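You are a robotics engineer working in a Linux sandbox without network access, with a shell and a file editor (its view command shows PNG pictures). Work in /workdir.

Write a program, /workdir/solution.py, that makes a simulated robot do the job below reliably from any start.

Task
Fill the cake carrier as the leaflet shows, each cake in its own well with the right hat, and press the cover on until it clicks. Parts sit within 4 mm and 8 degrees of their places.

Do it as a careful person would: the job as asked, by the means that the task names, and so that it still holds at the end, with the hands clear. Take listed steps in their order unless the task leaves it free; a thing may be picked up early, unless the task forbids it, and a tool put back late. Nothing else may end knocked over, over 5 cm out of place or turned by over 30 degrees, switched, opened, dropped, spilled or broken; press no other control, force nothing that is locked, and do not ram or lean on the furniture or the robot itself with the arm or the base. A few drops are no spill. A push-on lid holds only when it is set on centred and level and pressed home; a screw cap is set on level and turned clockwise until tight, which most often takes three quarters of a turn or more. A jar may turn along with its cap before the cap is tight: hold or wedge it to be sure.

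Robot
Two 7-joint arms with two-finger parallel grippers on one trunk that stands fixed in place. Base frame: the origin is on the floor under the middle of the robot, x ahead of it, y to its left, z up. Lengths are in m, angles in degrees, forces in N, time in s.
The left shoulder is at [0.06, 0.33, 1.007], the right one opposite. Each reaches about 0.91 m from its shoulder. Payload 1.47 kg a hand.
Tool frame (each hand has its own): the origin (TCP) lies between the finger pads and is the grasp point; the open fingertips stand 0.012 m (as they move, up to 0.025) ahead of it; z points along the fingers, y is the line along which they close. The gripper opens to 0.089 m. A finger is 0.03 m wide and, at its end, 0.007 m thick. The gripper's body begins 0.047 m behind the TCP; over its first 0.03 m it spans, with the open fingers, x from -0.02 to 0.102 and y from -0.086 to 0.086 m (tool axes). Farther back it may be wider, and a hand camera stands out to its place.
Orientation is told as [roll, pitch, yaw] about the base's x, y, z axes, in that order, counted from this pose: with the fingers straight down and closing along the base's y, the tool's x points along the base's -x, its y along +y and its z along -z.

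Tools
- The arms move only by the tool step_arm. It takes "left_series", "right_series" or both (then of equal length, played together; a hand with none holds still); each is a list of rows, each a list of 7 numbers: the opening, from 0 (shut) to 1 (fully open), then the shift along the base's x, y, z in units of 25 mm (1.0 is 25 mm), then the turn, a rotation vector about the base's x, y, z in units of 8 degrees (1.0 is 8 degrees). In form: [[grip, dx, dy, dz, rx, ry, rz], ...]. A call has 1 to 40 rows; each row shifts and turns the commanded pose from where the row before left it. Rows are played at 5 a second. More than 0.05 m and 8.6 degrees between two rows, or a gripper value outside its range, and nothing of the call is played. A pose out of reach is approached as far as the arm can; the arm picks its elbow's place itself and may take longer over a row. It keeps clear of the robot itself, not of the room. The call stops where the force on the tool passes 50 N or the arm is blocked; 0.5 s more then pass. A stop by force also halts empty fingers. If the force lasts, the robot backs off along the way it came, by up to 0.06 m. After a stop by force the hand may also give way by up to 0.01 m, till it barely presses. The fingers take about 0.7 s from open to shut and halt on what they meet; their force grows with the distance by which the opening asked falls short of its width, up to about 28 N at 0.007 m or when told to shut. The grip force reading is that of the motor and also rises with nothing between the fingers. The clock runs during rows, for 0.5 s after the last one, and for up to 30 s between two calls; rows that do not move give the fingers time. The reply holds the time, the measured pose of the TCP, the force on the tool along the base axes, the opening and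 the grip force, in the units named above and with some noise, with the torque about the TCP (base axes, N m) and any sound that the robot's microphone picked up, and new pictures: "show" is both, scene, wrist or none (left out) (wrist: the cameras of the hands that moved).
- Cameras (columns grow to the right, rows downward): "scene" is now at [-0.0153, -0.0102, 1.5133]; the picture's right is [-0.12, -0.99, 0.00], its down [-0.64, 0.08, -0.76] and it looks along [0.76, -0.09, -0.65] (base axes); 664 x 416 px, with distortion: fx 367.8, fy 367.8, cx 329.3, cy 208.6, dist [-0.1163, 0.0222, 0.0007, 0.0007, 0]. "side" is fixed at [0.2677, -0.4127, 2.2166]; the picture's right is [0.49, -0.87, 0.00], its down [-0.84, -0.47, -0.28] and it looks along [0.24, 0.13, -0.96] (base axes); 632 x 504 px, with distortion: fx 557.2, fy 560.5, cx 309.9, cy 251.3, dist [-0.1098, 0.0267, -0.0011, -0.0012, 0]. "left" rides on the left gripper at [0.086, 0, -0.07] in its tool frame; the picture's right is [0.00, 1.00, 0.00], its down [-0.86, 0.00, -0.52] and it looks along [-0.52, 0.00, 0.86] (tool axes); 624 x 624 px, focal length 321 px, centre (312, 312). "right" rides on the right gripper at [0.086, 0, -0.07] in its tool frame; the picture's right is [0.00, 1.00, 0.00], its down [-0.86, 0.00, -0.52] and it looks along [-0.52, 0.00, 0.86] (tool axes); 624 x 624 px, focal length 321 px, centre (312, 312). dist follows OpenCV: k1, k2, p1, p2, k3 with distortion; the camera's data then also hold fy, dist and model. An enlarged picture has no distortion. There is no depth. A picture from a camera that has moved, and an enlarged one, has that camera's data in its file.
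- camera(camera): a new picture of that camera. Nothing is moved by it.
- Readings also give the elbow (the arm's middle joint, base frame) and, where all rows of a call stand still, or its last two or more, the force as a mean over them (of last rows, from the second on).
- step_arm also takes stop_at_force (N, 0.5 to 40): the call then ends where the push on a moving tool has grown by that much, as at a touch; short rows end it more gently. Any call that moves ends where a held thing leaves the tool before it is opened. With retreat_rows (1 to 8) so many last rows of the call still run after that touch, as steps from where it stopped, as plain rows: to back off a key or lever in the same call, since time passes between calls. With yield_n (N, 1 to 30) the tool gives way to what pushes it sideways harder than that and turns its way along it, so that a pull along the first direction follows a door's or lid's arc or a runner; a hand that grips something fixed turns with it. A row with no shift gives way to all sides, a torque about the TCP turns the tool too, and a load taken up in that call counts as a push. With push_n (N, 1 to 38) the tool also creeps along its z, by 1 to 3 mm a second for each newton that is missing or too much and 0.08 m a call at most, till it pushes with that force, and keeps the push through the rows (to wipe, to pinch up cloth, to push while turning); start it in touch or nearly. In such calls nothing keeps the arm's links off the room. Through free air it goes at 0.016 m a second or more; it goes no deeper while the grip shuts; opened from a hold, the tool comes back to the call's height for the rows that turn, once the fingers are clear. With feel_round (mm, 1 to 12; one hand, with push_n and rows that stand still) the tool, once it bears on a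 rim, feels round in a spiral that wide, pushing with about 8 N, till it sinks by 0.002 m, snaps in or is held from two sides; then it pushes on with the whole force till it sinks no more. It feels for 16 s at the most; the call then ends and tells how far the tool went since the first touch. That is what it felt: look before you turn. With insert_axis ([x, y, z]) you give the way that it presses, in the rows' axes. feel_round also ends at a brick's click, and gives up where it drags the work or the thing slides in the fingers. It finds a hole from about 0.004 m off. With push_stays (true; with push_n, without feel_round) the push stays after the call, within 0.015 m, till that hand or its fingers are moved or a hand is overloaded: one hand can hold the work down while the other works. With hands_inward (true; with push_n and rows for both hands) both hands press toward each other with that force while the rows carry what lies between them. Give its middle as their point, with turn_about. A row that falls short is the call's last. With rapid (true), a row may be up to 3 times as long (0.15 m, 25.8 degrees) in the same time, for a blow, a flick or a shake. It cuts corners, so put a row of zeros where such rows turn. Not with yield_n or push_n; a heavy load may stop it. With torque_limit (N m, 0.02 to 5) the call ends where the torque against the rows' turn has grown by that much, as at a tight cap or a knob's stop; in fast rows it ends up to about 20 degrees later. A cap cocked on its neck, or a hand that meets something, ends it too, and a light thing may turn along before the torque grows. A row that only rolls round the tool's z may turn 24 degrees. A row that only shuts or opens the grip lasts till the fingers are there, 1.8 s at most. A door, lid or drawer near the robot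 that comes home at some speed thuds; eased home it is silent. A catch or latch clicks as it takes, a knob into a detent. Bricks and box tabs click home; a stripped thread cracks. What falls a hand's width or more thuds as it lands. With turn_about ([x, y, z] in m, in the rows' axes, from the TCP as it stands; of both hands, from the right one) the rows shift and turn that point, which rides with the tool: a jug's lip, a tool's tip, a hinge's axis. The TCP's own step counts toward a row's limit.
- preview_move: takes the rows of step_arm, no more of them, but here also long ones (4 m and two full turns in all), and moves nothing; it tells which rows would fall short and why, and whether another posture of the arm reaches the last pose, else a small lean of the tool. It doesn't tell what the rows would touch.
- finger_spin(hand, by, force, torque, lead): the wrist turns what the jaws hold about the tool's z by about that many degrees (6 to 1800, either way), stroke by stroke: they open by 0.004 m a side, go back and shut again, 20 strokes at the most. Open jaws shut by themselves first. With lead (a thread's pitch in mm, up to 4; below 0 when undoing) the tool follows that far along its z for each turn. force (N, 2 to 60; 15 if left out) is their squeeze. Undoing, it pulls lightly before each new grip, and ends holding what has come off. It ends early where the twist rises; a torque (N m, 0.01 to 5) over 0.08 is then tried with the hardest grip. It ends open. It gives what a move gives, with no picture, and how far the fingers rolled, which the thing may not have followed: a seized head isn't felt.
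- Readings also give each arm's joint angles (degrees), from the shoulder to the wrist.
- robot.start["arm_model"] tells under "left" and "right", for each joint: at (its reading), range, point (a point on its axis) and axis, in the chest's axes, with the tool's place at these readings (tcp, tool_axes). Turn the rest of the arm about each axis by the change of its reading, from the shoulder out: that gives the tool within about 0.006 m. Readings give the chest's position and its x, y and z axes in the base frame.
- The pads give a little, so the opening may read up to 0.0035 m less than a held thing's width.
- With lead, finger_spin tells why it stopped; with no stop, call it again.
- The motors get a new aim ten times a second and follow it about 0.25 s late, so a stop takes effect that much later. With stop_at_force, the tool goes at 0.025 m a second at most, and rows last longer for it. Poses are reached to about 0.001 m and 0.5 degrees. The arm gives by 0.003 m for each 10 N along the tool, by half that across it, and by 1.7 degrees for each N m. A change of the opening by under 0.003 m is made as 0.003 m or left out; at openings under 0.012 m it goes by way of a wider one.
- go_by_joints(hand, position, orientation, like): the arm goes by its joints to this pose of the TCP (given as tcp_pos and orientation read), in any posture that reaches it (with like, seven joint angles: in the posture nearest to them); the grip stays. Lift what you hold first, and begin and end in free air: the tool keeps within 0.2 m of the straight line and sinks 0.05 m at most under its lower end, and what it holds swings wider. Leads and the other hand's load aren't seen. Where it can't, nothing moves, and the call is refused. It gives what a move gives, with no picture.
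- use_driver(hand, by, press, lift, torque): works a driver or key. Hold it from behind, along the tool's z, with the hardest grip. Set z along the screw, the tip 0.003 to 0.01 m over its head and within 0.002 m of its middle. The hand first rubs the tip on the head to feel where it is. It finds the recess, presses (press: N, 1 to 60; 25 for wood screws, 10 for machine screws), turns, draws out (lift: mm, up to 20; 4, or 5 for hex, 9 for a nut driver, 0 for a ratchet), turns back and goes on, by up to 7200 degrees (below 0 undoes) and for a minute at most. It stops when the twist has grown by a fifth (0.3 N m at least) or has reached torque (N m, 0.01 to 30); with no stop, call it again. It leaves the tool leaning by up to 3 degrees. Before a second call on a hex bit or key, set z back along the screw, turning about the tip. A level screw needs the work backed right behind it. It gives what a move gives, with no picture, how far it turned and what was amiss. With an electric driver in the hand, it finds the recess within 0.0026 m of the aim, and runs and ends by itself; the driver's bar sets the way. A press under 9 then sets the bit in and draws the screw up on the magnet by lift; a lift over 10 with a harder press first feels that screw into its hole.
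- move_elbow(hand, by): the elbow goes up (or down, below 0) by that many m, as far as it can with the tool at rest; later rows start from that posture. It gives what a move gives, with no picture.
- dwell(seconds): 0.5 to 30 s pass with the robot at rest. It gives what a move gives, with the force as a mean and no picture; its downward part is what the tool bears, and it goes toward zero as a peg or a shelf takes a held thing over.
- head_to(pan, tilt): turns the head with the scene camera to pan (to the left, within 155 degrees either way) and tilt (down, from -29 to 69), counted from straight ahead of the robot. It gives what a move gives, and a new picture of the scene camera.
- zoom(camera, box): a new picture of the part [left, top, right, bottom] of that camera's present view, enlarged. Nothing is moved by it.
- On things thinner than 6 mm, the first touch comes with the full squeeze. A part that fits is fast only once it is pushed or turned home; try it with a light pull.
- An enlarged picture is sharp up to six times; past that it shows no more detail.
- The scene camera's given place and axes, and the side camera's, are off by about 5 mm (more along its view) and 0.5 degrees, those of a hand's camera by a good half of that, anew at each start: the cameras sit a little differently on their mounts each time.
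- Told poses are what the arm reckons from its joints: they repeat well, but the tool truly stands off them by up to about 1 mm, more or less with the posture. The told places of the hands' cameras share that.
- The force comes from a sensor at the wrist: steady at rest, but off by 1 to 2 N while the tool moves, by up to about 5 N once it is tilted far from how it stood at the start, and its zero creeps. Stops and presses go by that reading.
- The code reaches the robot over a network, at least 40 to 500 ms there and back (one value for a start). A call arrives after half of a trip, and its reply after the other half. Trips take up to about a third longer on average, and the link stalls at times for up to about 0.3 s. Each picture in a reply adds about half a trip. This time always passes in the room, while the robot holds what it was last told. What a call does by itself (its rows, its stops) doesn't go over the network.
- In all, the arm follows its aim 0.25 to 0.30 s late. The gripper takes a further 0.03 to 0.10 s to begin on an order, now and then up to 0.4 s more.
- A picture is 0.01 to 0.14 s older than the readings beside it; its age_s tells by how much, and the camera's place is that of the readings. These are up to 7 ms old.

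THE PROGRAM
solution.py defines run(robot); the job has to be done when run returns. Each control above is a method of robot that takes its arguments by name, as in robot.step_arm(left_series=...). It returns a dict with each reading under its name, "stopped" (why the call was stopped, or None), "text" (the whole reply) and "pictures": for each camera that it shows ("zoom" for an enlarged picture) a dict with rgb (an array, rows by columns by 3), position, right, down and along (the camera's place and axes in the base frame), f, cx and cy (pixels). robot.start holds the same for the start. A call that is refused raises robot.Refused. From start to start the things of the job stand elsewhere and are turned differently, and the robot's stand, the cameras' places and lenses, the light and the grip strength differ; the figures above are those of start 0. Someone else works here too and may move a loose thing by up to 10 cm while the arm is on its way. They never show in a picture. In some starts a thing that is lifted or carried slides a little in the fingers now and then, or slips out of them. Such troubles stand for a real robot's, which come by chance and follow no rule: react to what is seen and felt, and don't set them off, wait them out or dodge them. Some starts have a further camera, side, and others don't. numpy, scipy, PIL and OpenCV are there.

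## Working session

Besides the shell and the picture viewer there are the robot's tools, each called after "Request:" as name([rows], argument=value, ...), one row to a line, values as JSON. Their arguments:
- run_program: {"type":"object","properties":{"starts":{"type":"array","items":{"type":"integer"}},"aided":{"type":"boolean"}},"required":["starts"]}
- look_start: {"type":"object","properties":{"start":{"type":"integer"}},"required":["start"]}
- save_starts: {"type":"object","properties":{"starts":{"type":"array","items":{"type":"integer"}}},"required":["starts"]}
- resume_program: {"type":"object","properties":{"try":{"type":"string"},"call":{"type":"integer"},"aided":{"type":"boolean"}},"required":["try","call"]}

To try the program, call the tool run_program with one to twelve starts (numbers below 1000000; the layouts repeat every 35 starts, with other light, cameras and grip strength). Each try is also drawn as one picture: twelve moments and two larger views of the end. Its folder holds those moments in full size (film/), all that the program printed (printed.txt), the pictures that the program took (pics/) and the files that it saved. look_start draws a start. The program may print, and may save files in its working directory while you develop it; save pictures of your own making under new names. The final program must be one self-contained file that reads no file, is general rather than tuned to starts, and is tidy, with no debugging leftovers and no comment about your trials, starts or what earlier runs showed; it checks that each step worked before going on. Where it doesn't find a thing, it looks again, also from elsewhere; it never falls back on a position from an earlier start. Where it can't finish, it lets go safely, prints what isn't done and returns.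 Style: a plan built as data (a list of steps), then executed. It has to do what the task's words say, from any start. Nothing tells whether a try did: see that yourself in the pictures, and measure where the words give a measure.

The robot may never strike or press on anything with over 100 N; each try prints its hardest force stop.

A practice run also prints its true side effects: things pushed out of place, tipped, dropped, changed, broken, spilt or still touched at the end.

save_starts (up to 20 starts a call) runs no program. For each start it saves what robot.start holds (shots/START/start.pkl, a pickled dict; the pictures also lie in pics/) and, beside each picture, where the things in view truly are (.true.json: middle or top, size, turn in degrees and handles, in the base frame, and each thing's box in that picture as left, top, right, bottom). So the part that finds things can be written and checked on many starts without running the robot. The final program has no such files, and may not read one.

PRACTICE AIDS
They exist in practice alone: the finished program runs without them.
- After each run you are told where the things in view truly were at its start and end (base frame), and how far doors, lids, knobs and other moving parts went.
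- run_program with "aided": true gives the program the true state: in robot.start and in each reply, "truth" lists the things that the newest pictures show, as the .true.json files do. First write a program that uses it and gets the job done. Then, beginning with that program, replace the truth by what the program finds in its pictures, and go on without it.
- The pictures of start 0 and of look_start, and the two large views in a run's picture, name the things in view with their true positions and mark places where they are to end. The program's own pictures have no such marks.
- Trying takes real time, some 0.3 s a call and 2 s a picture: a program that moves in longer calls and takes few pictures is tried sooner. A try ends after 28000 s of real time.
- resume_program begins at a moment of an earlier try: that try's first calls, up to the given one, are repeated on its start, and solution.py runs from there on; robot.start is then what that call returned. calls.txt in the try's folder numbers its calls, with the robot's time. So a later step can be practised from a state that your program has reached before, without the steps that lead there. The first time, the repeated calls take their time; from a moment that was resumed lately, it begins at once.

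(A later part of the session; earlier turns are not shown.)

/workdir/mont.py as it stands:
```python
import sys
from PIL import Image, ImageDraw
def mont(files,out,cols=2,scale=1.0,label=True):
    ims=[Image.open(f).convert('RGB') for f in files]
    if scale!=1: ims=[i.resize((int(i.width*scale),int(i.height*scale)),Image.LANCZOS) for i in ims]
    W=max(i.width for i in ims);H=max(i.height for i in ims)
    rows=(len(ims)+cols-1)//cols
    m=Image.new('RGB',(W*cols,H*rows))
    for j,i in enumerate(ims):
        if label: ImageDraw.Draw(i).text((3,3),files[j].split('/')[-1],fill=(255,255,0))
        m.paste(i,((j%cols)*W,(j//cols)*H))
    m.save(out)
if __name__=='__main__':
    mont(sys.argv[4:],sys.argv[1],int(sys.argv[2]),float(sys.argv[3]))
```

Request:
run_program(starts=[711,700,708,713,3,6,18,12], aided=true)

```text
start 711: the program ran to its end; ended at 917 s after 524 calls; force stops 0; side effects: none; picture: runs/054_start711/film.png
truly, at the start (base frame, m): teal carrier base middle [0.715, -0.021, 0.751], turned -15.0 degrees; white six well insert middle [0.83, 0.293, 0.761], turned -89.0 degrees; lemon bite cake middle [0.622, 0.287, 0.767], turned -86.0 degrees; blue hat pick middle [0.527, -0.131, 0.751], turned -176.0 degrees; red velvet bite cake middle [0.527, 0.429, 0.765], turned -164.0 degrees; green hat pick middle [0.513, -0.344, 0.75], turned 154.0 degrees; chocolate bite cake middle [0.634, 0.377, 0.767], turned -19.0 degrees; pink hat pick middle [0.697, -0.185, 0.751], turned -83.0 degrees; chocolate bite cake middle [0.628, 0.2, 0.767], turned -86.0 degrees; pink hat pick middle [0.62, -0.586, 0.75], turned 179.0 degrees; red velvet bite cake middle [0.547, 0.193, 0.767], turned -86.0 degrees; green hat pick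 middle [0.552, 0.002, 0.75], turned -122.0 degrees; lemon bite cake middle [0.54, 0.281, 0.767], turned -86.0 degrees; blue hat pick middle [0.539, -0.359, 0.76], turned -105.0 degrees; clear carrier cover middle [0.769, -0.419, 0.811], turned -102.0 degrees; pick block middle [0.58, -0.323, 0.752], turned -90.0 degrees
truly, at the end (base frame, m): teal carrier base middle [0.718, -0.017, 0.751], turned -15.0 degrees; white six well insert middle [0.718, -0.017, 0.765], turned 165.0 degrees; lemon bite cake middle [0.802, 0.001, 0.767], turned -133.0 degrees; blue hat pick middle [0.803, 0.001, 0.806], turned -141.0 degrees; red velvet bite cake middle [0.729, 0.02, 0.767], turned 89.0 degrees; green hat pick middle [0.708, -0.056, 0.806], turned -142.0 degrees; chocolate bite cake middle [0.656, 0.041, 0.767], turned -22.0 degrees; pink hat pick middle [0.657, 0.041, 0.806], turned -131.0 degrees; chocolate bite cake middle [0.781, -0.075, 0.767], turned -92.0 degrees; pink hat pick middle [0.782, -0.075, 0.806], turned -51.0 degrees; red velvet bite cake middle [0.708, -0.055, 0.767], turned -69.0 degrees; green hat pick middle [0.729, 0.02, 0.806], turned -49.0 degrees; lemon bite cake middle [0.635, -0.037, 0.767], turned -125.0 degrees; blue hat pick middle [0.635, -0.038, 0.806], turned -73.0 degrees; clear carrier cover middle [0.718, -0.017, 0.815], turned -15.0 degrees; pick block middle [0.58, -0.323, 0.752], turned -90.0 degrees
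[523 917s] The carrier is filled and its cover has clicked home.
calls 523 sim 917s real 1083s cpu 59s mem 366

start 700: the program ran to its end; ended at 845 s after 477 calls; force stops 0; side effects: none; picture: runs/054_start700/film.png
truly, at the start (base frame, m): teal carrier base middle [0.674, -0.088, 0.751], turned 93.0 degrees; white six well insert middle [0.775, 0.228, 0.761], turned -89.0 degrees; lemon bite cake middle [0.628, 0.232, 0.767], turned -88.0 degrees; blue hat pick middle [0.724, -0.506, 0.75], turned -86.0 degrees; red velvet bite cake middle [0.511, 0.326, 0.767], turned 150.0 degrees; green hat pick middle [0.701, -0.44, 0.75], turned -139.0 degrees; chocolate bite cake middle [0.609, 0.321, 0.767], turned 6.0 degrees; pink hat pick middle [0.544, -0.156, 0.75], turned 0.0 degrees; chocolate bite cake middle [0.611, 0.139, 0.767], turned -40.0 degrees; pink hat pick middle [0.543, -0.594, 0.751], turned 126.0 degrees; red velvet bite cake middle [0.502, 0.13, 0.765], turned -94.0 degrees; green hat pick middle [0.804, -0.297, 0.751], turned -169.0 degrees; lemon bite cake middle [0.531, 0.241, 0.767], turned 4.0 degrees; blue hat pick middle [0.694, -0.239, 0.751], turned -4.0 degrees; clear carrier cover middle [0.86, -0.425, 0.811], turned -162.0 degrees; pick block middle [0.596, -0.377, 0.752], turned -87.0 degrees
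truly, at the end (base frame, m): teal carrier base middle [0.674, -0.089, 0.751], turned 93.0 degrees; white six well insert middle [0.674, -0.089, 0.765], turned -87.0 degrees; lemon bite cake middle [0.718, -0.163, 0.767], turned -106.0 degrees; blue hat pick middle [0.719, -0.162, 0.806], turned -86.0 degrees; red velvet bite cake middle [0.634, -0.091, 0.767], turned 131.0 degrees; green hat pick middle [0.634, -0.091, 0.806], turned -77.0 degrees; chocolate bite cake middle [0.71, -0.01, 0.767], turned -44.0 degrees; pink hat pick middle [0.638, -0.167, 0.806], turned -84.0 degrees; chocolate bite cake middle [0.638, -0.168, 0.767], turned -113.0 degrees; pink hat pick middle [0.71, -0.011, 0.806], turned -45.0 degrees; red velvet bite cake middle [0.713, -0.087, 0.767], turned -134.0 degrees; green hat pick middle [0.714, -0.087, 0.806], turned -79.0 degrees; lemon bite cake middle [0.629, -0.015, 0.767], turned 35.0 degrees; blue hat pick middle [0.629, -0.015, 0.806], turned -36.0 degrees; clear carrier cover middle [0.674, -0.089, 0.815], turned -87.0 degrees; pick block middle [0.596, -0.377, 0.752], turned -87.0 degrees
[477 845s] The carrier is filled and its cover has clicked home.
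calls 477 sim 845s real 974s cpu 57s mem 320

start 708: the program ran to its end; ended at 972 s after 498 calls; force stops 0; side effects: none; picture: runs/054_start708/film.png
truly, at the start (base frame, m): teal carrier base middle [0.599, -0.162, 0.751], turned 157.0 degrees; white six well insert middle [0.735, 0.137, 0.761], turned -87.0 degrees; lemon bite cake middle [0.579, 0.175, 0.767], turned -92.0 degrees; blue hat pick middle [0.634, -0.391, 0.751], turned 94.0 degrees; red velvet bite cake middle [0.526, 0.363, 0.763], turned -70.0 degrees; green hat pick middle [0.58, -0.546, 0.751], turned -55.0 degrees; chocolate bite cake middle [0.63, 0.323, 0.765], turned -6.0 degrees; pink hat pick middle [0.452, -0.377, 0.75], turned -136.0 degrees; chocolate bite cake middle [0.576, 0.087, 0.767], turned -92.0 degrees; pink hat pick middle [0.581, -0.352, 0.751], turned 112.0 degrees; red velvet bite cake middle [0.494, 0.09, 0.767], turned -92.0 degrees; green hat pick middle [0.413, -0.398, 0.75], turned 117.0 degrees; lemon bite cake middle [0.483, 0.191, 0.767], turned -12.0 degrees; blue hat pick middle [0.545, -0.288, 0.75], turned 28.0 degrees; clear carrier cover middle [0.852, -0.465, 0.811], turned 7.0 degrees; small baking sheet middle [0.538, 0.176, 0.742], turned -92.0 degrees
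truly, at the end (base frame, m): teal carrier base middle [0.6, -0.159, 0.751], turned 158.0 degrees; white six well insert middle [0.6, -0.159, 0.765], turned -22.0 degrees; lemon bite cake middle [0.685, -0.15, 0.767], turned -144.0 degrees; blue hat pick middle [0.685, -0.15, 0.806], turned -70.0 degrees; red velvet bite cake middle [0.615, -0.121, 0.767], turned 177.0 degrees; green hat pick middle [0.615, -0.121, 0.806], turned -60.0 degrees; chocolate bite cake middle [0.544, -0.092, 0.767], turned -24.0 degrees; pink hat pick middle [0.544, -0.092, 0.806], turned 118.0 degrees; chocolate bite cake middle [0.655, -0.224, 0.767], turned -102.0 degrees; pink hat pick middle [0.655, -0.224, 0.806], turned -68.0 degrees; red velvet bite cake middle [0.584, -0.195, 0.767], turned -102.0 degrees; green hat pick middle [0.584, -0.196, 0.806], turned 156.0 degrees; lemon bite cake middle [0.513, -0.166, 0.767], turned -41.0 degrees; blue hat pick middle [0.513, -0.166, 0.806], turned -83.0 degrees; clear carrier cover middle [0.6, -0.159, 0.815], turned -22.0 degrees; pick block middle [0.484, -0.445, 0.752], turned -93.0 degrees
[498 972s] The carrier is filled and its cover has clicked home.
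calls 498 sim 972s real 1150s cpu 59s mem 325

start 713: the program ran to its end; ended at 1036 s after 517 calls; force stops 0; side effects: none; picture: runs/054_start713/film.png
truly, at the start (base frame, m): teal carrier base middle [0.61, -0.168, 0.751], turned -99.0 degrees; white six well insert middle [0.699, 0.092, 0.761], turned -93.0 degrees; lemon bite cake middle [0.57, 0.116, 0.767], turned -75.0 degrees; blue hat pick middle [0.402, -0.426, 0.76], turned -100.0 degrees; red velvet bite cake middle [0.458, 0.264, 0.767], turned 154.0 degrees; green hat pick middle [0.407, -0.203, 0.75], turned 11.0 degrees; chocolate bite cake middle [0.559, 0.219, 0.767], turned -95.0 degrees; pink hat pick middle [0.66, -0.637, 0.751], turned -100.0 degrees; chocolate bite cake middle [0.543, 0.044, 0.767], turned -95.0 degrees; pink hat pick middle [0.502, -0.387, 0.751], turned -7.0 degrees; red velvet bite cake middle [0.424, 0.002, 0.766], turned 105.0 degrees; green hat pick middle [0.536, -0.655, 0.751], turned 15.0 degrees; lemon bite cake middle [0.47, 0.139, 0.767], turned -95.0 degrees; blue hat pick middle [0.408, -0.355, 0.759], turned -107.0 degrees; clear carrier cover middle [0.612, -0.477, 0.811], turned -96.0 degrees; small baking sheet middle [0.511, 0.135, 0.742], turned -95.0 degrees
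truly, at the end (base frame, m): teal carrier base middle [0.612, -0.168, 0.751], turned -99.0 degrees; white six well insert middle [0.612, -0.168, 0.765], turned -100.0 degrees; lemon bite cake middle [0.639, -0.25, 0.767], turned -79.0 degrees; blue hat pick middle [0.586, -0.088, 0.806], turned -47.0 degrees; red velvet bite cake middle [0.573, -0.162, 0.767], turned 154.0 degrees; green hat pick middle [0.652, -0.176, 0.806], turned -101.0 degrees; chocolate bite cake middle [0.664, -0.101, 0.767], turned -143.0 degrees; pink hat pick middle [0.664, -0.101, 0.806], turned -52.0 degrees; chocolate bite cake middle [0.56, -0.236, 0.767], turned -167.0 degrees; pink hat pick middle [0.56, -0.236, 0.806], turned -74.0 degrees; red velvet bite cake middle [0.651, -0.175, 0.767], turned 37.0 degrees; green hat pick middle [0.573, -0.161, 0.806], turned -52.0 degrees; lemon bite cake middle [0.585, -0.087, 0.767], turned -54.0 degrees; blue hat pick middle [0.639, -0.25, 0.806], turned -98.0 degrees; clear carrier cover middle [0.612, -0.168, 0.815], turned 81.0 degrees; pick block middle [0.441, -0.456, 0.752], turned -95.0 degrees
[512 1035s] The carrier is filled and its cover has clicked home.
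calls 512 sim 1035s real 1164s cpu 63s mem 331

start 3: the program ran to its end; ended at 967 s after 525 calls; force stops 0; side effects: none; picture: runs/054_start3/film.png
truly, at the start (base frame, m): teal carrier base middle [0.698, -0.08, 0.751], turned 71.0 degrees; white six well insert middle [0.732, 0.239, 0.761], turned -99.0 degrees; lemon bite cake middle [0.572, 0.227, 0.767], turned -91.0 degrees; blue hat pick middle [0.599, -0.582, 0.75], turned -108.0 degrees; red velvet bite cake middle [0.463, 0.372, 0.766], turned -134.0 degrees; green hat pick middle [0.458, -0.435, 0.751], turned -6.0 degrees; chocolate bite cake middle [0.59, 0.437, 0.763], turned 161.0 degrees; pink hat pick middle [0.462, -0.566, 0.75], turned 41.0 degrees; chocolate bite cake middle [0.57, 0.139, 0.767], turned -91.0 degrees; pink hat pick middle [0.419, -0.393, 0.75], turned 80.0 degrees; red velvet bite cake middle [0.462, 0.158, 0.767], turned -174.0 degrees; green hat pick middle [0.498, -0.209, 0.759], turned -179.0 degrees; lemon bite cake middle [0.442, 0.231, 0.765], turned 166.0 degrees; blue hat pick middle [0.745, -0.545, 0.75], turned -81.0 degrees; clear carrier cover middle [0.732, -0.384, 0.811], turned -178.0 degrees; pick block middle [0.507, -0.367, 0.752], turned -91.0 degrees
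truly, at the end (base frame, m): teal carrier base middle [0.7, -0.08, 0.751], turned 70.0 degrees; white six well insert middle [0.701, -0.08, 0.765], turned -110.0 degrees; lemon bite cake middle [0.712, -0.166, 0.767], turned -112.0 degrees; blue hat pick middle [0.712, -0.166, 0.806], turned -91.0 degrees; red velvet bite cake middle [0.663, -0.068, 0.767], turned -178.0 degrees; green hat pick middle [0.663, -0.068, 0.806], turned -172.0 degrees; chocolate bite cake middle [0.637, -0.139, 0.767], turned 95.0 degrees; pink hat pick middle [0.637, -0.138, 0.806], turned -78.0 degrees; chocolate bite cake middle [0.764, -0.023, 0.767], turned -67.0 degrees; pink hat pick middle [0.764, -0.023, 0.806], turned -9.0 degrees; red velvet bite cake middle [0.74, -0.094, 0.767], turned 104.0 degrees; green hat pick middle [0.739, -0.094, 0.806], turned -98.0 degrees; lemon bite cake middle [0.689, 0.005, 0.767], turned 171.0 degrees; blue hat pick middle [0.689, 0.005, 0.806], turned -140.0 degrees; clear carrier cover middle [0.7, -0.08, 0.815], turned -110.0 degrees; pick block middle [0.507, -0.367, 0.752], turned -91.0 degrees
[134 248s] the grip on the chocolate cake missed
[524 967s] The carrier is filled and its cover has clicked home.
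calls 524 sim 967s real 1088s cpu 74s mem 320

start 6: the program ran to its end; ended at 1135 s after 581 calls; force stops 0; side effects: none; picture: runs/054_start6/film.png
truly, at the start (base frame, m): teal carrier base middle [0.625, -0.177, 0.751], turned -95.0 degrees; white six well insert middle [0.737, 0.141, 0.761], turned -93.0 degrees; lemon bite cake middle [0.604, 0.128, 0.767], turned -95.0 degrees; blue hat pick middle [0.509, -0.379, 0.78], turned -171.0 degrees; red velvet bite cake middle [0.504, 0.212, 0.767], turned -120.0 degrees; green hat pick middle [0.445, -0.615, 0.757], turned 158.0 degrees; chocolate bite cake middle [0.611, 0.215, 0.767], turned -95.0 degrees; pink hat pick middle [0.639, -0.701, 0.75], turned 155.0 degrees; chocolate bite cake middle [0.596, 0.04, 0.767], turned -95.0 degrees; pink hat pick middle [0.717, -0.277, 0.758], turned 107.0 degrees; red velvet bite cake middle [0.487, -0.035, 0.763], turned 102.0 degrees; green hat pick middle [0.418, -0.421, 0.751], turned -44.0 degrees; lemon bite cake middle [0.522, 0.135, 0.767], turned -95.0 degrees; blue hat pick middle [0.786, -0.38, 0.751], turned 60.0 degrees; clear carrier cover middle [0.647, -0.471, 0.811], turned -97.0 degrees; pick block middle [0.491, -0.451, 0.752], turned -101.0 degrees
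truly, at the end (base frame, m): teal carrier base middle [0.626, -0.177, 0.751], turned -95.0 degrees; white six well insert middle [0.627, -0.177, 0.765], turned -95.0 degrees; lemon bite cake middle [0.661, -0.255, 0.767], turned -95.0 degrees; blue hat pick middle [0.661, -0.256, 0.806], turned -116.0 degrees; red velvet bite cake middle [0.588, -0.173, 0.767], turned -110.0 degrees; green hat pick middle [0.668, -0.18, 0.806], turned 51.0 degrees; chocolate bite cake middle [0.673, -0.104, 0.767], turned -140.0 degrees; pink hat pick middle [0.674, -0.104, 0.806], turned -57.0 degrees; chocolate bite cake middle [0.581, -0.249, 0.767], turned -162.0 degrees; pink hat pick middle [0.581, -0.249, 0.806], turned -92.0 degrees; red velvet bite cake middle [0.667, -0.18, 0.767], turned 58.0 degrees; green hat pick middle [0.588, -0.173, 0.806], turned 9.0 degrees; lemon bite cake middle [0.593, -0.098, 0.767], turned -61.0 degrees; blue hat pick middle [0.594, -0.098, 0.806], turned -122.0 degrees; clear carrier cover middle [0.626, -0.177, 0.815], turned 85.0 degrees; pick block middle [0.491, -0.45, 0.752], turned -101.0 degrees
[580 1135s] The carrier is filled and its cover has clicked home.
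calls 580 sim 1135s real 1281s cpu 59s mem 340

start 18: the program ran to its end; ended at 1102 s after 519 calls; force stops 0; side effects: none; picture: runs/054_start18/film.png
truly, at the start (base frame, m): teal carrier base middle [0.529, 0.039, 0.751], turned -84.0 degrees; white six well insert middle [0.553, 0.309, 0.761], turned 87.0 degrees; lemon bite cake middle [0.404, 0.35, 0.767], turned -87.0 degrees; blue hat pick middle [0.518, -0.452, 0.75], turned -173.0 degrees; red velvet bite cake middle [0.307, 0.472, 0.767], turned 122.0 degrees; green hat pick middle [0.495, -0.254, 0.752], turned -63.0 degrees; chocolate bite cake middle [0.4, 0.482, 0.767], turned 86.0 degrees; pink hat pick middle [0.497, -0.219, 0.75], turned -128.0 degrees; chocolate bite cake middle [0.408, 0.262, 0.767], turned -87.0 degrees; pink hat pick middle [0.312, 0.059, 0.751], turned 60.0 degrees; red velvet bite cake middle [0.308, 0.195, 0.765], turned -113.0 degrees; green hat pick middle [0.339, -0.421, 0.758], turned -10.0 degrees; lemon bite cake middle [0.322, 0.346, 0.767], turned -87.0 degrees; blue hat pick middle [0.408, -0.147, 0.751], turned 86.0 degrees; clear carrier cover middle [0.649, -0.239, 0.811], turned -9.0 degrees; small baking sheet middle [0.363, 0.348, 0.742], turned -87.0 degrees
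truly, at the end (base frame, m): teal carrier base middle [0.53, 0.04, 0.751], turned -84.0 degrees; white six well insert middle [0.531, 0.04, 0.765], turned 96.0 degrees; lemon bite cake middle [0.58, -0.031, 0.767], turned -116.0 degrees; blue hat pick middle [0.484, 0.111, 0.806], turned -57.0 degrees; red velvet bite cake middle [0.492, 0.036, 0.767], turned 83.0 degrees; green hat pick middle [0.493, 0.036, 0.806], turned 33.0 degrees; chocolate bite cake middle [0.5, -0.04, 0.767], turned 31.0 degrees; pink hat pick middle [0.5, -0.039, 0.806], turned -95.0 degrees; chocolate bite cake middle [0.563, 0.119, 0.767], turned -122.0 degrees; pink hat pick middle [0.563, 0.119, 0.806], turned -50.0 degrees; red velvet bite cake middle [0.571, 0.044, 0.767], turned -175.0 degrees; green hat pick middle [0.571, 0.044, 0.806], turned -41.0 degrees; lemon bite cake middle [0.484, 0.111, 0.767], turned -121.0 degrees; blue hat pick middle [0.58, -0.032, 0.806], turned -123.0 degrees; clear carrier cover middle [0.53, 0.04, 0.815], turned 96.0 degrees; small baking sheet middle [0.363, 0.348, 0.742], turned -87.0 degrees
[106 232s] the red velvet cake slipped out of the fingers
[518 1101s] The carrier is filled and its cover has clicked home.
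calls 518 sim 1101s real 1216s cpu 93s mem 335

start 12: the program ran to its end; ended at 742 s after 424 calls; force stops 0; side effects: none; picture: runs/054_start12/film.png
truly, at the start (base frame, m): teal carrier base middle [0.689, 0.001, 0.751], turned -83.0 degrees; white six well insert middle [0.762, 0.345, 0.761], turned -91.0 degrees; lemon bite cake middle [0.6, 0.287, 0.767], turned -83.0 degrees; blue hat pick middle [0.524, 0.085, 0.751], turned -2.0 degrees; red velvet bite cake middle [0.484, 0.355, 0.767], turned -11.0 degrees; green hat pick middle [0.519, -0.173, 0.75], turned -169.0 degrees; chocolate bite cake middle [0.601, 0.418, 0.767], turned 16.0 degrees; pink hat pick middle [0.571, -0.129, 0.751], turned -101.0 degrees; chocolate bite cake middle [0.631, 0.183, 0.767], turned -107.0 degrees; pink hat pick middle [0.496, -0.008, 0.75], turned 63.0 degrees; red velvet bite cake middle [0.508, 0.181, 0.767], turned -15.0 degrees; green hat pick middle [0.885, 0.083, 0.75], turned -69.0 degrees; lemon bite cake middle [0.475, 0.261, 0.765], turned -5.0 degrees; blue hat pick middle [0.829, -0.128, 0.75], turned 119.0 degrees; clear carrier cover middle [0.822, -0.358, 0.811], turned 116.0 degrees; small baking sheet middle [0.559, 0.282, 0.742], turned -83.0 degrees
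truly, at the end (base frame, m): teal carrier base middle [0.692, -0.001, 0.751], turned -83.0 degrees; white six well insert middle [0.693, -0.002, 0.765], turned -83.0 degrees; lemon bite cake middle [0.743, -0.073, 0.767], turned -101.0 degrees; blue hat pick middle [0.646, 0.069, 0.806], turned -108.0 degrees; red velvet bite cake middle [0.734, 0.002, 0.767], turned -17.0 degrees; green hat pick middle [0.734, 0.002, 0.806], turned -172.0 degrees; chocolate bite cake middle [0.725, 0.078, 0.767], turned -42.0 degrees; pink hat pick middle [0.663, -0.083, 0.806], turned 14.0 degrees; chocolate bite cake middle [0.663, -0.083, 0.767], turned -141.0 degrees; pink hat pick middle [0.725, 0.078, 0.806], turned -79.0 degrees; red velvet bite cake middle [0.655, -0.007, 0.767], turned -1.0 degrees; green hat pick middle [0.654, -0.007, 0.806], turned 81.0 degrees; lemon bite cake middle [0.646, 0.069, 0.767], turned 31.0 degrees; blue hat pick middle [0.743, -0.073, 0.806], turned -83.0 degrees; clear carrier cover middle [0.692, -0.001, 0.815], turned -83.0 degrees; pick block middle [0.616, -0.31, 0.752], turned -83.0 degrees
[424 742s] The carrier is filled and its cover has clicked home.
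calls 424 sim 742s real 898s cpu 51s mem 324
```

```bash
cd /workdir && cat stats.py && python stats.py 054
```

```text
import re,sys,glob,numpy as np
from collections import defaultdict
np.set_printoptions(precision=1,suppress=True,linewidth=170)
R=defaultdict(list); ev=[]
for f in sorted(sum((glob.glob(f'runs/{a}*/log.txt') for a in sys.argv[1:]),[])):
    kind=None; hold=False; L=open(f).read().split('\n')
    for i,l in enumerate(L):
        m=re.search(r'DO .*?(\w+)$',l)
        if m: kind=m[1]
        m=re.search(r'(hold|sees) (True|False) .*?(\w+) q([\d.]+) .*?tilt (\d+)(?: err \[(.*?)\] ttilt (\d+))?',l)
        if m:
            k=f"{m[1]} {m[3]} {'lie' if int(m[5])>40 else 'up'}"
            if m[2]=='True': R[k].append([float(m[4])*100,*(map(float,m[6].split()) if m[6] else [np.nan]*3),int(m[5])-int(m[7]) if m[7] else np.nan])
            else: ev.append((f[5:-8],l[:150]))
        m=re.search(r'lower short (\S+)',l)
        if m and float(m[1])>2: ev.append((f[5:-8],kind,l[:110]))
        if 'POSTURE' in l or ('!' in l and 'force on the tool changed' not in l and 'snap' not in l): ev.append((f[5:-8],kind,l[:190]))
        if 'snap' in l: R['snap force'].append([float(x) for x in re.findall(r'-?[\d.]+',l[l.rindex('[['):])])
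for k,x in sorted(R.items()):
    x=np.array(x); print(k,len(x),'min',np.nanmin(x,0),'med',np.nanmedian(x,0),'max',np.nanmax(x,0))
for e in ev: print(*e)
hold cake up 48 min [65.  -1.8 -1.1 -0.4 -1. ] med [78.5  0.  -0.2  0.9  0. ] max [93.   1.2  1.4  3.1  1. ]
hold cover up 11 min [81.  -0.3 -1.1 -0.3  0. ] med [97.   0.2 -0.1  0.5  1. ] max [100.    1.3   0.9   1.5   1. ]
hold hat lie 23 min [73.  -2.  -4.  -4.2 -3. ] med [97.   0.   0.3  0.   1. ] max [105.    1.2   2.9   0.8  24. ]
hold hat up 48 min [67.  -1.4 -1.5 -1.7 -1. ] med [93.   0.3 -0.1 -0.4  0. ] max [101.    1.2   1.5   0.6   1. ]
hold insert up 9 min [95.  -0.3 -1.1 -1.7  0. ] med [101.    0.2  -0.2  -0.7   0. ] max [105.    1.    0.6   0.4   1. ]
sees base up 35 min [60.  -2.5 -3.  -0.3  0. ] med [98.   0.1 -0.1  0.   0. ] max [100.    1.6   4.7   0.3   0. ]
sees block up 1 min [55.   0.7 -0.1  0.   0. ] med [55.   0.7 -0.1  0.   0. ] max [55.   0.7 -0.1  0.   0. ]
sees cake up 197 min [66.  -1.6 -1.5 -1.6 -1. ] med [89.   0.1 -0.1  0.1  0. ] max [100.    1.7   1.7   1.8   3. ]
sees cover up 114 min [59.  -2.5 -3.  -1.   0. ] med [79.5  0.4  0.2 -0.1  0. ] max [99.   3.   2.9  0.1  0. ]
sees hat lie 77 min [73.  -1.7 -2.3 -0.8 -1. ] med [92.   0.1  0.3  0.4  0. ] max [96.   1.3  1.6  0.7  2. ]
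sees hat up 99 min [75.  -2.1 -1.4 -1.9  0. ] med [93.  -0.1 -0.1  2.   0. ] max [97.   1.6  1.6  4.4  1. ]
sees insert up 75 min [74.  -1.5 -2.2 -0.6  0. ] med [99.   0.3 -0.2 -0.2  0. ] max [100.    1.7   1.1   0.2   0. ]
snap force 8 min [-0.8 -0.4 -0.7 -1.3 -1.1 -1. ] med [-0.2  0.1  0.1  0.   0.8  0.2] max [0.1 0.6 0.8 1.9 1.3 1.7]
054_start12 [321 549s]   hold False green hat q0.73 at [ 0.53  -0.     0.831] tilt 103 err [ 0.7 -1.2  0.6] ttilt 102 shift [0. 0. 0.] [0. 0. 0.] w 0.0024 24.5
054_start12 hat [351 606s]   POSTURE OFF right [  1.  -4. -10. 119.   5.  22.  -8.] [-10.   0.  10.   0.   2.  -0.  -1.]
054_start12 cover [419 730s]   lower short 2.6 xy [-0.7  0.5] ang 0.4 F [-0.3  0.3  2.1] w 0.016
054_start18 None [41 102s]   POSTURE OFF right [ 17.   4.  48. 137. -50.  69. 140.] [ 9. -0. -9. -0.  0. -0. -0.]
054_start18 cake [103 226s]   ! step_arm stopped in row 6 (left hand): the held thing left the tool; the commanded pose is now the measured one [] [[0.2, 0.1, -0.5], [-0.8, -0.3, -1.1]]
054_start18 cake [147 324s]   POSTURE OFF right [  6.   3.   2. 129. -39.  56. 116.] [-9. -0.  9.  0. -0.  0.  0.]
054_start18 hat [454 969s]   POSTURE OFF right [ 16.   3.  24. 135.   0.  42. 130.] [ 11.  -0. -11.  -0.   1.   0.  -0.]
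054_start3 hat [472 868s]   POSTURE OFF right [ 32.  -5. -57. 148.  10. -12. -84.] [ -5.   1.   3.   0. -10.  -0.   8.]
054_start3 hat [474 871s]   POSTURE OFF right [  60.   20.  -83.  156.    4.  -10. -148.] [  1.   1.  -3.   0. -11.  -0.   9.]
054_start6 cake [102 210s]   ! step_arm stopped in row 3 (right hand): the held thing left the tool; the commanded pose is now the measured one [] [[0.1, 0.6, 0.1], [0.5, 0.1, 0.2]]
054_start6 cake [203 392s]   ! step_arm stopped in row 3 (left hand): the held thing left the tool; the commanded pose is now the measured one [] [[-0.5, 0.9, 0.4], [0.6, -0.5, 0.0]]
054_start6 cake [236 450s]   lower short 2.4 xy [ 0.2 -0. ] ang 0.5 F [-0.7  0.2  0. ] w 0.0465
054_start6 hat [328 633s]   lower short 10.2 xy [0.  0.1] ang 0.4 F [0.  0.1 1.5] w 0.0
054_start700 cake [86 165s]   lower short 2.3 xy [ 0.5 -0. ] ang 0.2 F [-0.3 -0.2  1.7] w 0.0468
054_start700 cake [186 329s]   lower short 2.1 xy [0.3 0.1] ang 0.3 F [0.3 0.3 1.6] w 0.0463
054_start700 cake [209 365s]   lower short 2.3 xy [-0.1 -0.1] ang 0.2 F [0.  0.  0.3] w 0.0463
054_start700 cover [472 833s]   lower short 2.2 xy [-0.2  0.4] ang 0.1 F [-0.7  0.4  2.2] w 0.0161
054_start708 cake [194 375s]   lower short 2.1 xy [ 0.2 -0.3] ang 0.3 F [-0.1  0.5  0.8] w 0.0464
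054_start708 [383 739s]   hold False pink hat q0.82 at [ 0.454 -0.034  0.83 ] tilt 103 err [ 0.3  1.  -0.5] ttilt 103 shift [0. 0. 0.] [-0.  0. -0.] w 0.0023 24.2
054_start708 cover [485 942s]   lower short 8.7 xy [ 0.4 -0.3] ang 0.2 F [-1.8  0.5 -0.2] w 0.016
054_start708 cover [493 959s]   lower short 2.4 xy [-0.4 -0.1] ang 0.2 F [-1.3  0.1  0.9] w 0.016
054_start711 cake [101 189s]   ! step_arm stopped in row 3 (right hand): the held thing left the tool; the commanded pose is now the measured one [] [[-0.4, 0.2, -0.1], [-0.4, -0.3, 0.2]]
054_start711 cake [102 191s]   ! step_arm stopped in row 3 (right hand): the held thing left the tool; the commanded pose is now the measured one [] [[-0.5, 0.2, -0.1], [-0.2, 0.1, 0.2]]
054_start711 cake [103 192s]   ! step_arm stopped in row 3 (right hand): the held thing left the tool; the commanded pose is now the measured one [] [[-0.4, 0.1, 0.0], [0.0, 0.0, 0.1]]
054_start711 cake [129 234s]   ! step_arm stopped in row 3 (left hand): the held thing left the tool; the commanded pose is now the measured one [] [[-0.7, 0.0, -0.4], [0.9, 0.3, 0.7]]
054_start711 cake [156 278s]   ! step_arm stopped in row 3 (right hand): the held thing left the tool; the commanded pose is now the measured one [] [[-0.3, -0.2, 0.1], [-0.3, 0.0, 0.1]]
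054_start711 cake [228 394s]   ! step_arm stopped in row 3 (left hand): the held thing left the tool; the commanded pose is now the measured one [] [[-0.5, -0.2, 1.1], [1.1, 0.6, 0.8]]
054_start711 [374 645s]   hold False green hat q0.83 at [0.527 0.012 0.83 ] tilt 103 err [ 0.7 -0.1 -0. ] ttilt 103 shift [0. 0. 0.] [0. 0. 0.] w 0.0024 24.2
054_start711 cover [518 904s]   lower short 3.5 xy [ 0.5 -0.2] ang 0.5 F [ 1.3 -0.9  3.3] w 0.016
054_start713 cake [100 218s]   POSTURE OFF right [ 38.   2.   3. 138.  16.  22. -28.] [-10.  -0.   9.   0.  -1.   0.   1.]
054_start713 hat [406 816s]   lower short 18.4 xy [0.1 0.1] ang 0.1 F [-0.4  0.7  1.1] w 0.0124
054_start713 hat [414 830s]   lower short 17.8 xy [-0.2  0.3] ang 0.3 F [-0.3  0.4  0.4] w 0.0124
054_start713 hat [423 848s]   lower short 17.9 xy [0.5 0.1] ang 0.3 F [-0.1  0.4  0.8] w 0.0124
054_start713 hat [432 867s]   lower short 16.2 xy [0.3 0.8] ang 0.2 F [-0.2  0.4  0.1] w 0.0124
054_start713 [451 905s]   hold False pink hat q0.89 at [ 0.431 -0.215  0.83 ] tilt 103 err [0.6 0.5 0.1] ttilt 103 shift [0. 0. 0.] [-0.  0. -0.] w 0.0024 24.6
```

```bash
cd /workdir && cat lg.sh; ./lg.sh 054_start3 118 140 | cut -c1-230; echo; ./lg.sh 054_start18 90 135 | cut -c1-230
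```

```text
#!/bin/sh
# lg.sh run a b [grep -v pattern]
awk -F'[][ ]' -v a=$2 -v b=$3 '$2>=a && $2<=b' runs/$1/log.txt | grep -v "guesses\|found \(base\|leaf\|block\|sheet\)\|LET GO\|${4:-sees True cover}" | sed 's/  */ /g; s/\[ /[/g; s/ \]/]/g; s/; the commanded pose[^[]*//; s/ [0-9]*s\]/]/; s/the force on the tool changed by as much as was asked/force/' | cut -c1-${W:-150}
[121] DO chocolate cake
[121] transfer chocolate cake [0.589 0.435 0.768] 1.0 left lean 25 w0.046 cost 0.5 tool-tilt 23 
[121] transfer chocolate cake [0.57 0.138 0.77] 0.7 right lean 25 w0.046 cost 0.4 tool-tilt 24 
[121] transfer chocolate cake [0.57 0.138 0.77] 0.7 right lean 25 w0.046 cost 0.4 tool-tilt 24 
[126] sees True chocolate cake q0.86 at [0.571 0.138 0.767] tilt 1 err [1.4 -0.6 0.3] ttilt 0
[129] lower short -0.2 xy [0.1 0.2] ang 0.2 F [0.5 0.3 0.1] w 0.0657
[132] NOT HOLDING 0.0447 0.2
[134] PRINT the grip on the chocolate cake missed
[137] SURVEY

[92] sees True lemon cake q0.86 at [0.579 -0.032 0.767] tilt 1 err [0.8 -0.1 0.3] ttilt 0
[94] DO red velvet cake
[94] transfer red velvet cake [0.309 0.194 0.769] 1.3 left lean 10 w0.046 cost 0.8 tool-tilt 6 
[94] transfer red velvet cake [0.307 0.472 0.768] 1.9 left lean 10 w0.046 cost 1.4 tool-tilt 11 
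[94] transfer red velvet cake [0.309 0.194 0.769] 1.3 left lean 10 w0.046 cost 0.8 tool-tilt 6 
[98] sees True red velvet cake q0.87 at [0.309 0.194 0.766] tilt 8 err [0.7 -0.5 0.6] ttilt 7
[101] lower short -1.3 xy [0.2 -0.3] ang 0.5 F [0.2 -0.1 -0.1] w 0.0662
[103] ! step_arm stopped in row 6 (left hand): the held thing left the tool[] [[0.2, 0.1, -0.5], [-0.8, -0.3, -1.1]]
[106] NOT HOLDING 0.0457 0.0
[106] PRINT the red velvet cake slipped out of the fingers
[108] NOT HOLDING 0.0457 0.0
[110] NOT HOLDING 0.0457 0.1
[114] SURVEY
[123] found cover q0.72 at [0.65 -0.239 0.811] tilt 0 err [1.3 0.3 -0.1] ttilt 0 dyaw -0.3
[123] REVIEW
[126] sees True base q0.98 at [0.53 0.039 0.751] tilt 0 err [1. 0.1 0.] ttilt 0 dyaw 0.2
[126] sees True insert q1.00 at [0.53 0.039 0.765] tilt 0 err [1.2 -1. -0.] ttilt 0 dyaw 0.2
[126] sees True lemon cake q0.95 at [0.58 -0.032 0.767] tilt 0 err [1.7 -0.5 0.4] ttilt 0
[126] found red velvet cake q0.78 at [0.308 0.193 0.766] tilt 7 err [-0.2 0.2 1.5] ttilt 6
[126] found red velvet cake q0.74 at [0.306 0.472 0.766] tilt 1 err [-0.7 0. -0.8] ttilt 0
[126] found chocolate cake q0.90 at [0.4 0.482 0.766] tilt 1 err [0.3 0.5 -1.2] ttilt 0
[126] found chocolate cake q0.89 at [0.409 0.263 0.768] tilt 2 err [0.6 0.6 0.8] ttilt 0
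[126] found lemon cake q0.80 at [0.321 0.346 0.767] tilt 1 err [-0.5 0.1 -0.3] ttilt 0
[129] closer pink hat [0.322 0.054 0.753] 1 ['pink hat q0.87 at [0.312 0.06 0.751] tilt 103 err [0.1 0.5 -0.3] ttilt 104']
[132] closer pink hat [0.489 -0.212 0.753] 1 ['pink hat q0.81 at [0.498 -0.219 0.751] tilt 103 err [0.6 0.2 0.7] ttilt 103']
[132] found pink hat q0.87 at [0.312 0.06 0.751] tilt 103 err [0.1 0.5 -0.3] ttilt 104
[132] found pink hat q0.81 at [0.498 -0.219 0.751] tilt 103 err [0.6 0.2 0.7] ttilt 103
```

```bash
cd /workdir && ./lg.sh 054_start3 137 160 | grep -i "chocolate" | cut -c1-200; echo; ./lg.sh 054_start713 392 470 | cut -c1-200; echo; grep -l "slipped" runs/*/printed.txt | xargs grep -H slipped | cut -c1-120
```

```text
[153] closer chocolate cake [0.552 0.215 0.769] 1 ['chocolate cake q0.97 at [0.552 0.215 0.766] tilt 0 err [0.5 -0.3 -0.8] ttilt 0']
[153] found chocolate cake q0.70 at [0.59 0.435 0.766] tilt 3 err [-0.3 -1.7 3.] ttilt 0
[153] found chocolate cake q0.97 at [0.552 0.215 0.766] tilt 0 err [0.5 -0.3 -0.8] ttilt 0

[393] sees True green hat q0.95 at [0.571 -0.162 0.808] tilt 0 err [-0.7 0. 2.4] ttilt 0
[398] DO pink hat
[398] transfer pink hat [0.502 -0.396 0.753] 6.3 right lean 92 w0.003 cost 4.7 tool-tilt 22 via [0.423 -0.228 0.754]
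[403] sees True pink hat q0.84 at [0.503 -0.387 0.75] tilt 104 err [0.7 -0.1 -0.5] ttilt 104
[406] ! step_arm stopped in row 11 (right hand): force[] [[0.1, 0.3, -0.2], [-0.4, 0.7, 1.1]]
[406] lower short 18.4 xy [0.1 0.1] ang 0.1 F [-0.4 0.7 1.1] w 0.0124
[407] transfer pink hat [0.502 -0.398 0.753] 6.7 right lean 92 w0.003 cost 5.1 tool-tilt 23 via [0.423 -0.228 0.754]
[411] sees True pink hat q0.85 at [0.503 -0.387 0.75] tilt 104 err [0.7 0.2 -0.5] ttilt 104
[414] ! step_arm stopped in row 11 (right hand): force[] [[-0.1, 0.5, -0.1], [-0.3, 0.4, 0.4]]
[414] lower short 17.8 xy [-0.2 0.3] ang 0.3 F [-0.3 0.4 0.4] w 0.0124
[415] transfer pink hat [0.502 -0.397 0.753] 6.9 right lean 92 w0.003 cost 4.9 tool-tilt 23 via [0.423 -0.228 0.754]
[420] sees True pink hat q0.92 at [0.503 -0.386 0.751] tilt 104 err [0.8 1.4 -0.5] ttilt 104
[423] ! step_arm stopped in row 10 (right hand): force[] [[-0.1, 0.6, -0.2], [-0.1, 0.4, 0.8]]
[423] lower short 17.9 xy [0.5 0.1] ang 0.3 F [-0.1 0.4 0.8] w 0.0124
[424] transfer pink hat [0.502 -0.396 0.753] 7.2 right lean 92 w0.003 cost 5.6 tool-tilt 23 via [0.423 -0.228 0.754]
[429] sees True pink hat q0.86 at [0.503 -0.387 0.75] tilt 104 err [0.8 -0.1 -0.5] ttilt 104
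[432] ! step_arm stopped in row 11 (right hand): force[] [[0.0, 0.5, -0.2], [-0.2, 0.4, 0.1]]
[432] lower short 16.2 xy [0.3 0.8] ang 0.2 F [-0.2 0.4 0.1] w 0.0124
[433] transfer pink hat [0.502 -0.398 0.753] 7.5 right lean 92 w0.003 cost 5.5 tool-tilt 23 via [0.423 -0.228 0.754]
[438] sees True pink hat q0.89 at [0.502 -0.386 0.751] tilt 104 err [0.4 1.2 -0.5] ttilt 104
[441] lower short -0.3 xy [-0.1 -0.2] ang 0.2 F [-0.2 0. 0.1] w 0.0124
[451] hold False pink hat q0.89 at [0.431 -0.215 0.83] tilt 103 err [0.6 0.5 0.1] ttilt 103 shift [0. 0. 0.] [-0. 0. -0.] w 0.0024 24.6
[454] lower short 0.6 xy [-0.1 0.4] ang 0.1 F [0. 0.2 0.2] w 0.0024
[456] transfer pink hat [0.425 -0.224 0.753] 2.2 left lean 66 w0.024 cost 1.0 tool-tilt 37 
[462] sees True pink hat q0.92 at [0.432 -0.215 0.751] tilt 103 err [0.7 0.2 -0.5] ttilt 104
[465] lower short 0.5 xy [-0.2 0.1] ang 0.3 F [0. 0.8 0.2] w 0.038

runs/020_start3/printed.txt:[93 176s] the red velvet cake slipped out of the fingers
runs/024_start17/printed.txt:[390 631s] the pink hat slipped out of the fingers
runs/024_start18/printed.txt:[172 344s] the red velvet cake slipped out of the fingers
runs/024_start19/printed.txt:[349 594s] the green hat slipped out of the fingers
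runs/024_start6/printed.txt:[197 372s] the red velvet cake slipped out of the fingers
runs/024_start6/printed.txt:[372 696s] the blue hat slipped out of the fingers
runs/025_start17/printed.txt:[448 758s] the pink hat slipped out of the fingers
runs/025_start17/printed.txt:[498 842s] the pink hat slipped out of the fingers
runs/025_start17/printed.txt:[549 927s] the pink hat slipped out of the fingers
runs/025_start17/printed.txt:[600 1012s] the pink hat slipped out of the fingers
runs/025_start6/printed.txt:[385 731s] the blue hat slipped out of the fingers
runs/025_start6/printed.txt:[451 853s] the blue hat slipped out of the fingers
runs/025_start6/printed.txt:[516 974s] the blue hat slipped out of the fingers
runs/025_start6/printed.txt:[580 1095s] the blue hat slipped out of the fingers
runs/030_start0/printed.txt:[179 346s] the chocolate cake slipped out of the fingers
runs/030_start0/printed.txt:[402 777s] the green hat slipped out of the fingers
runs/030_start0/printed.txt:[673 1379s] the cover slipped out of the fingers
runs/030_start1/printed.txt:[54 88s] the insert slipped out of the fingers
runs/030_start1/printed.txt:[420 692s] the blue hat slipped out of the fingers
runs/030_start12/printed.txt:[57 104s] the insert slipped out of the fingers
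runs/030_start12/printed.txt:[214 352s] the chocolate cake slipped out of the fingers
runs/030_start12/printed.txt:[367 622s] the chocolate cake slipped out of the fingers
runs/030_start13/printed.txt:[259 480s] the pink hat slipped out of the fingers
runs/030_start13/printed.txt:[466 878s] the green hat slipped out of the fingers
runs/030_start13/printed.txt:[656 1290s] the blue hat slipped out of the fingers
runs/030_start2/printed.txt:[179 346s] the lemon cake slipped out of the fingers
runs/030_start2/printed.txt:[268 514s] the chocolate cake slipped out of the fingers
runs/030_start2/printed.txt:[399 762s] the blue hat slipped out of the fingers
runs/030_start2/printed.txt:[685 1403s] the chocolate cake slipped out of the fingers
runs/030_start3/printed.txt:[58 106s] the insert slipped out of the fingers
runs/030_start3/printed.txt:[128 218s] the lemon cake slipped out of the fingers
runs/030_start3/printed.txt:[333 575s] the lemon cake slipped out of the fingers
runs/030_start3/printed.txt:[614 1111s] the pink hat slipped out of the fingers
runs/030_start4/printed.txt:[180 307s] the lemon cake slipped out of the fingers
runs/030_start4/printed.txt:[367 638s] the green hat slipped out of the fingers
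runs/030_start4/printed.txt:[1141 2310s] the cover slipped out of the fingers
runs/030_start6/printed.txt:[148 286s] the lemon cake slipped out of the fingers
runs/030_start6/printed.txt:[303 567s] the red velvet cake slipped out of the fingers
runs/030_start7/printed.txt:[100 212s] the red velvet cake slipped out of the fingers
runs/030_start7/printed.txt:[631 1372s] the pink hat slipped out of the fingers
runs/030_start7/printed.txt:[681 1492s] the pink hat slipped out of the fingers
runs/030_start7/printed.txt:[897 2040s] the cover slipped out of the fingers
runs/030_start9/printed.txt:[258 519s] the blue hat slipped out of the fingers
runs/031_start0/printed.txt:[133 254s] the chocolate cake slipped out of the fingers
runs/031_start0/printed.txt:[360 692s] the green hat slipped out of the fingers
runs/031_start0/printed.txt:[661 1306s] the cover slipped out of the fingers
runs/031_start12/printed.txt:[58 107s] the insert slipped out of the fingers
runs/031_start12/printed.txt:[188 319s] the chocolate cake slipped out of the fingers
runs/031_start12/printed.txt:[272 457s] the chocolate cake slipped out of the fingers
runs/031_start12/printed.txt:[458 766s] the green hat slipped out of the fingers
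runs/031_start2/printed.txt:[216 409s] the chocolate cake slipped out of the fingers
runs/031_start2/printed.txt:[345 657s] the blue hat slipped out of the fingers
runs/031_start4/printed.txt:[184 318s] the lemon cake slipped out of the fingers
runs/031_start4/printed.txt:[367 634s] the green hat slipped out of the fingers
runs/031_start4/printed.txt:[679 1193s] the cover slipped out of the fingers
runs/031_start7/printed.txt:[100 215s] the red velvet cake slipped out of the fingers
runs/031_start7/printed.txt:[475 1027s] the pink hat slipped out of the fingers
runs/031_start7/printed.txt:[611 1342s] the chocolate cake slipped out of the fingers
runs/031_start7/printed.txt:[787 1717s] the cover slipped out of the fingers
runs/031_start9/printed.txt:[253 511s] the blue hat slipped out of the fingers
runs/042_start25/printed.txt:the green hat slipped out of the fingers
runs/042_start28/printed.txt:the pink hat slipped out of the fingers
runs/042_start34/printed.txt:the insert slipped out of the fingers
runs/043_start711/printed.txt:the lemon cake slipped out of the fingers
runs/043_start711/printed.txt:the lemon cake slipped out of the fingers
runs/043_start711/printed.txt:the lemon cake slipped out of the fingers
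runs/043_start711/printed.txt:the lemon cake slipped out of the fingers
runs/054_start18/printed.txt:[106 232s] the red velvet cake slipped out of the fingers
```

```bash
cd /workdir && ls runs/054_start713/v | grep -E "^04[0-5]" | grep jpg; grep "found block\|found cover" runs/054_start713/log.txt; python mont.py /tmp/m713.png 3 0.8 runs/054_start713/v/0403*.jpg runs/054_start713/v/0411*.jpg runs/054_start713/v/0420*.jpg runs/054_start713/v/0429*.jpg runs/054_start713/v/0438*.jpg runs/054_start713/v/0451*.jpg; ls runs/054_start713/st; cat dd.py
```

```text
0403_sees_pink_hat.jpg
0411_sees_pink_hat.jpg
0420_sees_pink_hat.jpg
0429_sees_pink_hat.jpg
0438_sees_pink_hat.jpg
0451_MISShold_pink_hat.jpg
[9 19s]   found block q0.75 at [ 0.44  -0.456  0.752] tilt 0
[9 19s]   found cover q0.85 at [ 0.612 -0.477  0.811] tilt 0 err [-0.  -0.   0.1] ttilt 0 dyaw -0.3
0045_insert.pkl
0071_cake.pkl
0097_cake.pkl
0123_cake.pkl
0149_cake.pkl
0172_cake.pkl
0195_cake.pkl
0218_hat.pkl
0266_hat.pkl
0296_hat.pkl
0323_hat.pkl
0350_hat.pkl
0398_hat.pkl
0488_cover.pkl
import pickle,glob,time,sys,os
import numpy as np, cv2
np.set_printoptions(precision=4,suppress=True,linewidth=170)
for _f in sorted(glob.glob('/workdir/src/*.py')): exec(compile(open(_f).read(),_f,'exec'))
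exec(open('/workdir/dl.py').read().replace('    import __main__ as M\n','').replace('M.View','View2').replace('M.',''))
def pads(w,P=(0.0072,0.015,0.0015,0)):
    th,xw,ch,dz=P; tip=tip_ahead(w)+dz; h=w/2
    side=np.array([(-xw,h,tip-.034),(-xw,h,tip-ch),(-xw+ch,h,tip),(xw-ch,h,tip),(xw,h+.002,tip-.0004),(xw,h+th,tip-.0004),(xw,h+th,tip-.016)])
    return [Edge('dark',side*(1,s,1)) for s in(1,-1)]
_V=View
def View2(pic,g,c=np.eye(4)):
    v=_V(pic,g); v.pose=c@v.pose; return v
def cal(d,hand,tags=('insert','base','hat','cover','cake','s0','s1','s2','s3')):
    vs=[]
    for sh in d['shots']:
        if sh['hand']==hand and sh['tag'] in tags: vs.append(View2(sh['pic'],wood_gains(sh['pic']),inverse(sh['pose']))); w=sh['width']
    return fit(vs,pads(w),np.eye(4),(.004,.004,.004,.3,.3,.3),reaches=(.01,.006,.003,.0015,.001))[0]
def prep(d,bias=(-.00125,0,.00205)):
    C={h:cal(d,h)@shift(*bias) for h in('left','right')}
    G={h:np.mean([wood_gains(sh['pic']) for sh in d['shots'] if sh['hand']==h and sh['tag'][0]=='s'],0) for h in C}
    for sh in d['shots']:
        T=sh['pose']; v=sh['v']=View2(sh['pic'],G[sh['hand']],T@inverse(C[sh['hand']])@inverse(T))
        w=sh['width']/2; tip=tip_ahead(2*w)
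        for s in(1,-1):
            v.hide(apply(T,grid((-.017,.017),(s*(w-.001),s*(w+.014)),(tip+.001,tip-.05))))
            v.hide(apply(T,np.vstack([grid((-.017,.022),(s*(w+.001),s*(w+.03)),tip-.037),grid((-.017,.022),(s*.012,s*.1),-.058)])))
        v.hide(apply(T,grid((-.03,.027),(-.1,.1),(-.046,-.06))))
def load(only=None):
    D=fixed(only)
    for d in D.values(): prep(d)
    return D
def tpose(t): return planar(*t['centre'][:2],t['yaw'],t['centre'][2]-t['size'][2]/2)
def views(d,*tags): return [x['v'] for x in d['shots'] if x['tag'] in tags]
def truths(d,name): return [t for t in d['truth'] if name in t['name']]
def over(v,P,rad,items,size=380,gain=1.0):
    """items: (edges,pose,col)"""
    P=np.array(P,float); im=np.ascontiguousarray(np.clip(crop(v,v.rgb*gain,P,rad,size),0,255).astype(np.uint8))
    u=v.project(P); k=rad*v.focal[0]/norm(P-v.eye)
    for E,p,col in items:
        for e in E:
            pts,_=e.trace(v,p)
            if len(pts):
                for x in (v.project(apply(p,pts))-u)*size/2/k+size/2: cv2.circle(im,(int(x[0]),int(x[1])),0,col,-1)
    return im
SURVEYS=[0,1,2,3,5,6,7,8,9,11,12,13,14,18]
def each(L=SURVEYS):
    for s in L: yield s,load((s,))[s]
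def lv(f):
    d=pickle.load(open(f,'rb')); v=View.__new__(View); v.rgb=d['rgb'].astype(np.float32); v.pose=d['pose']; v.tool=d['tool']; v.focal=d['focal']; v.centre=d['centre']; v.open=d['open'].astype(np.float32); v.dist=None; v.maps={}
    return v,Thing(*d['thing']),d['truth']
class FakeRobot:
    class Refused(Exception): pass
    def __init__(s,start): s.start=start
def state(f):
    d=pickle.load(open(f,'rb')); st=d['start'] or pickle.load(open(sorted(glob.glob(os.path.dirname(f)+'/*insert.pkl'))[0],'rb'))['start']
    job=Job(FakeRobot(st)); job.room.table=d['table']; job.room.things=[Thing(*t) for t in d['things']]; job.room.found={'cover','leaflet'}; job.base=next(t for t in job.room.things if t.kind=='base')
    for n,h in job.hands.items():
        h.home=d['homes'][n]; h.q=d['joints'][n]
    for k,c,host,seat,th in d['plan']:
        job.plan.append(Step(k,c,job.plan[host] if host is not None else None,seat,job.room.things[th] if th is not None else None))
    job.base=job.plan[0].thing
    return job
def truth(s):
    import json
    T={}
    for f in glob.glob(f'shots/{s}/pics/*.true.json')+glob.glob(f'shots/{s}/*.true.json'):
        d=json.load(open(f)); d=d if isinstance(d,list) else d.get('things',d)
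        for t in d: T[t['name'],tuple(t['centre'])]=t
    return list(T.values())
```

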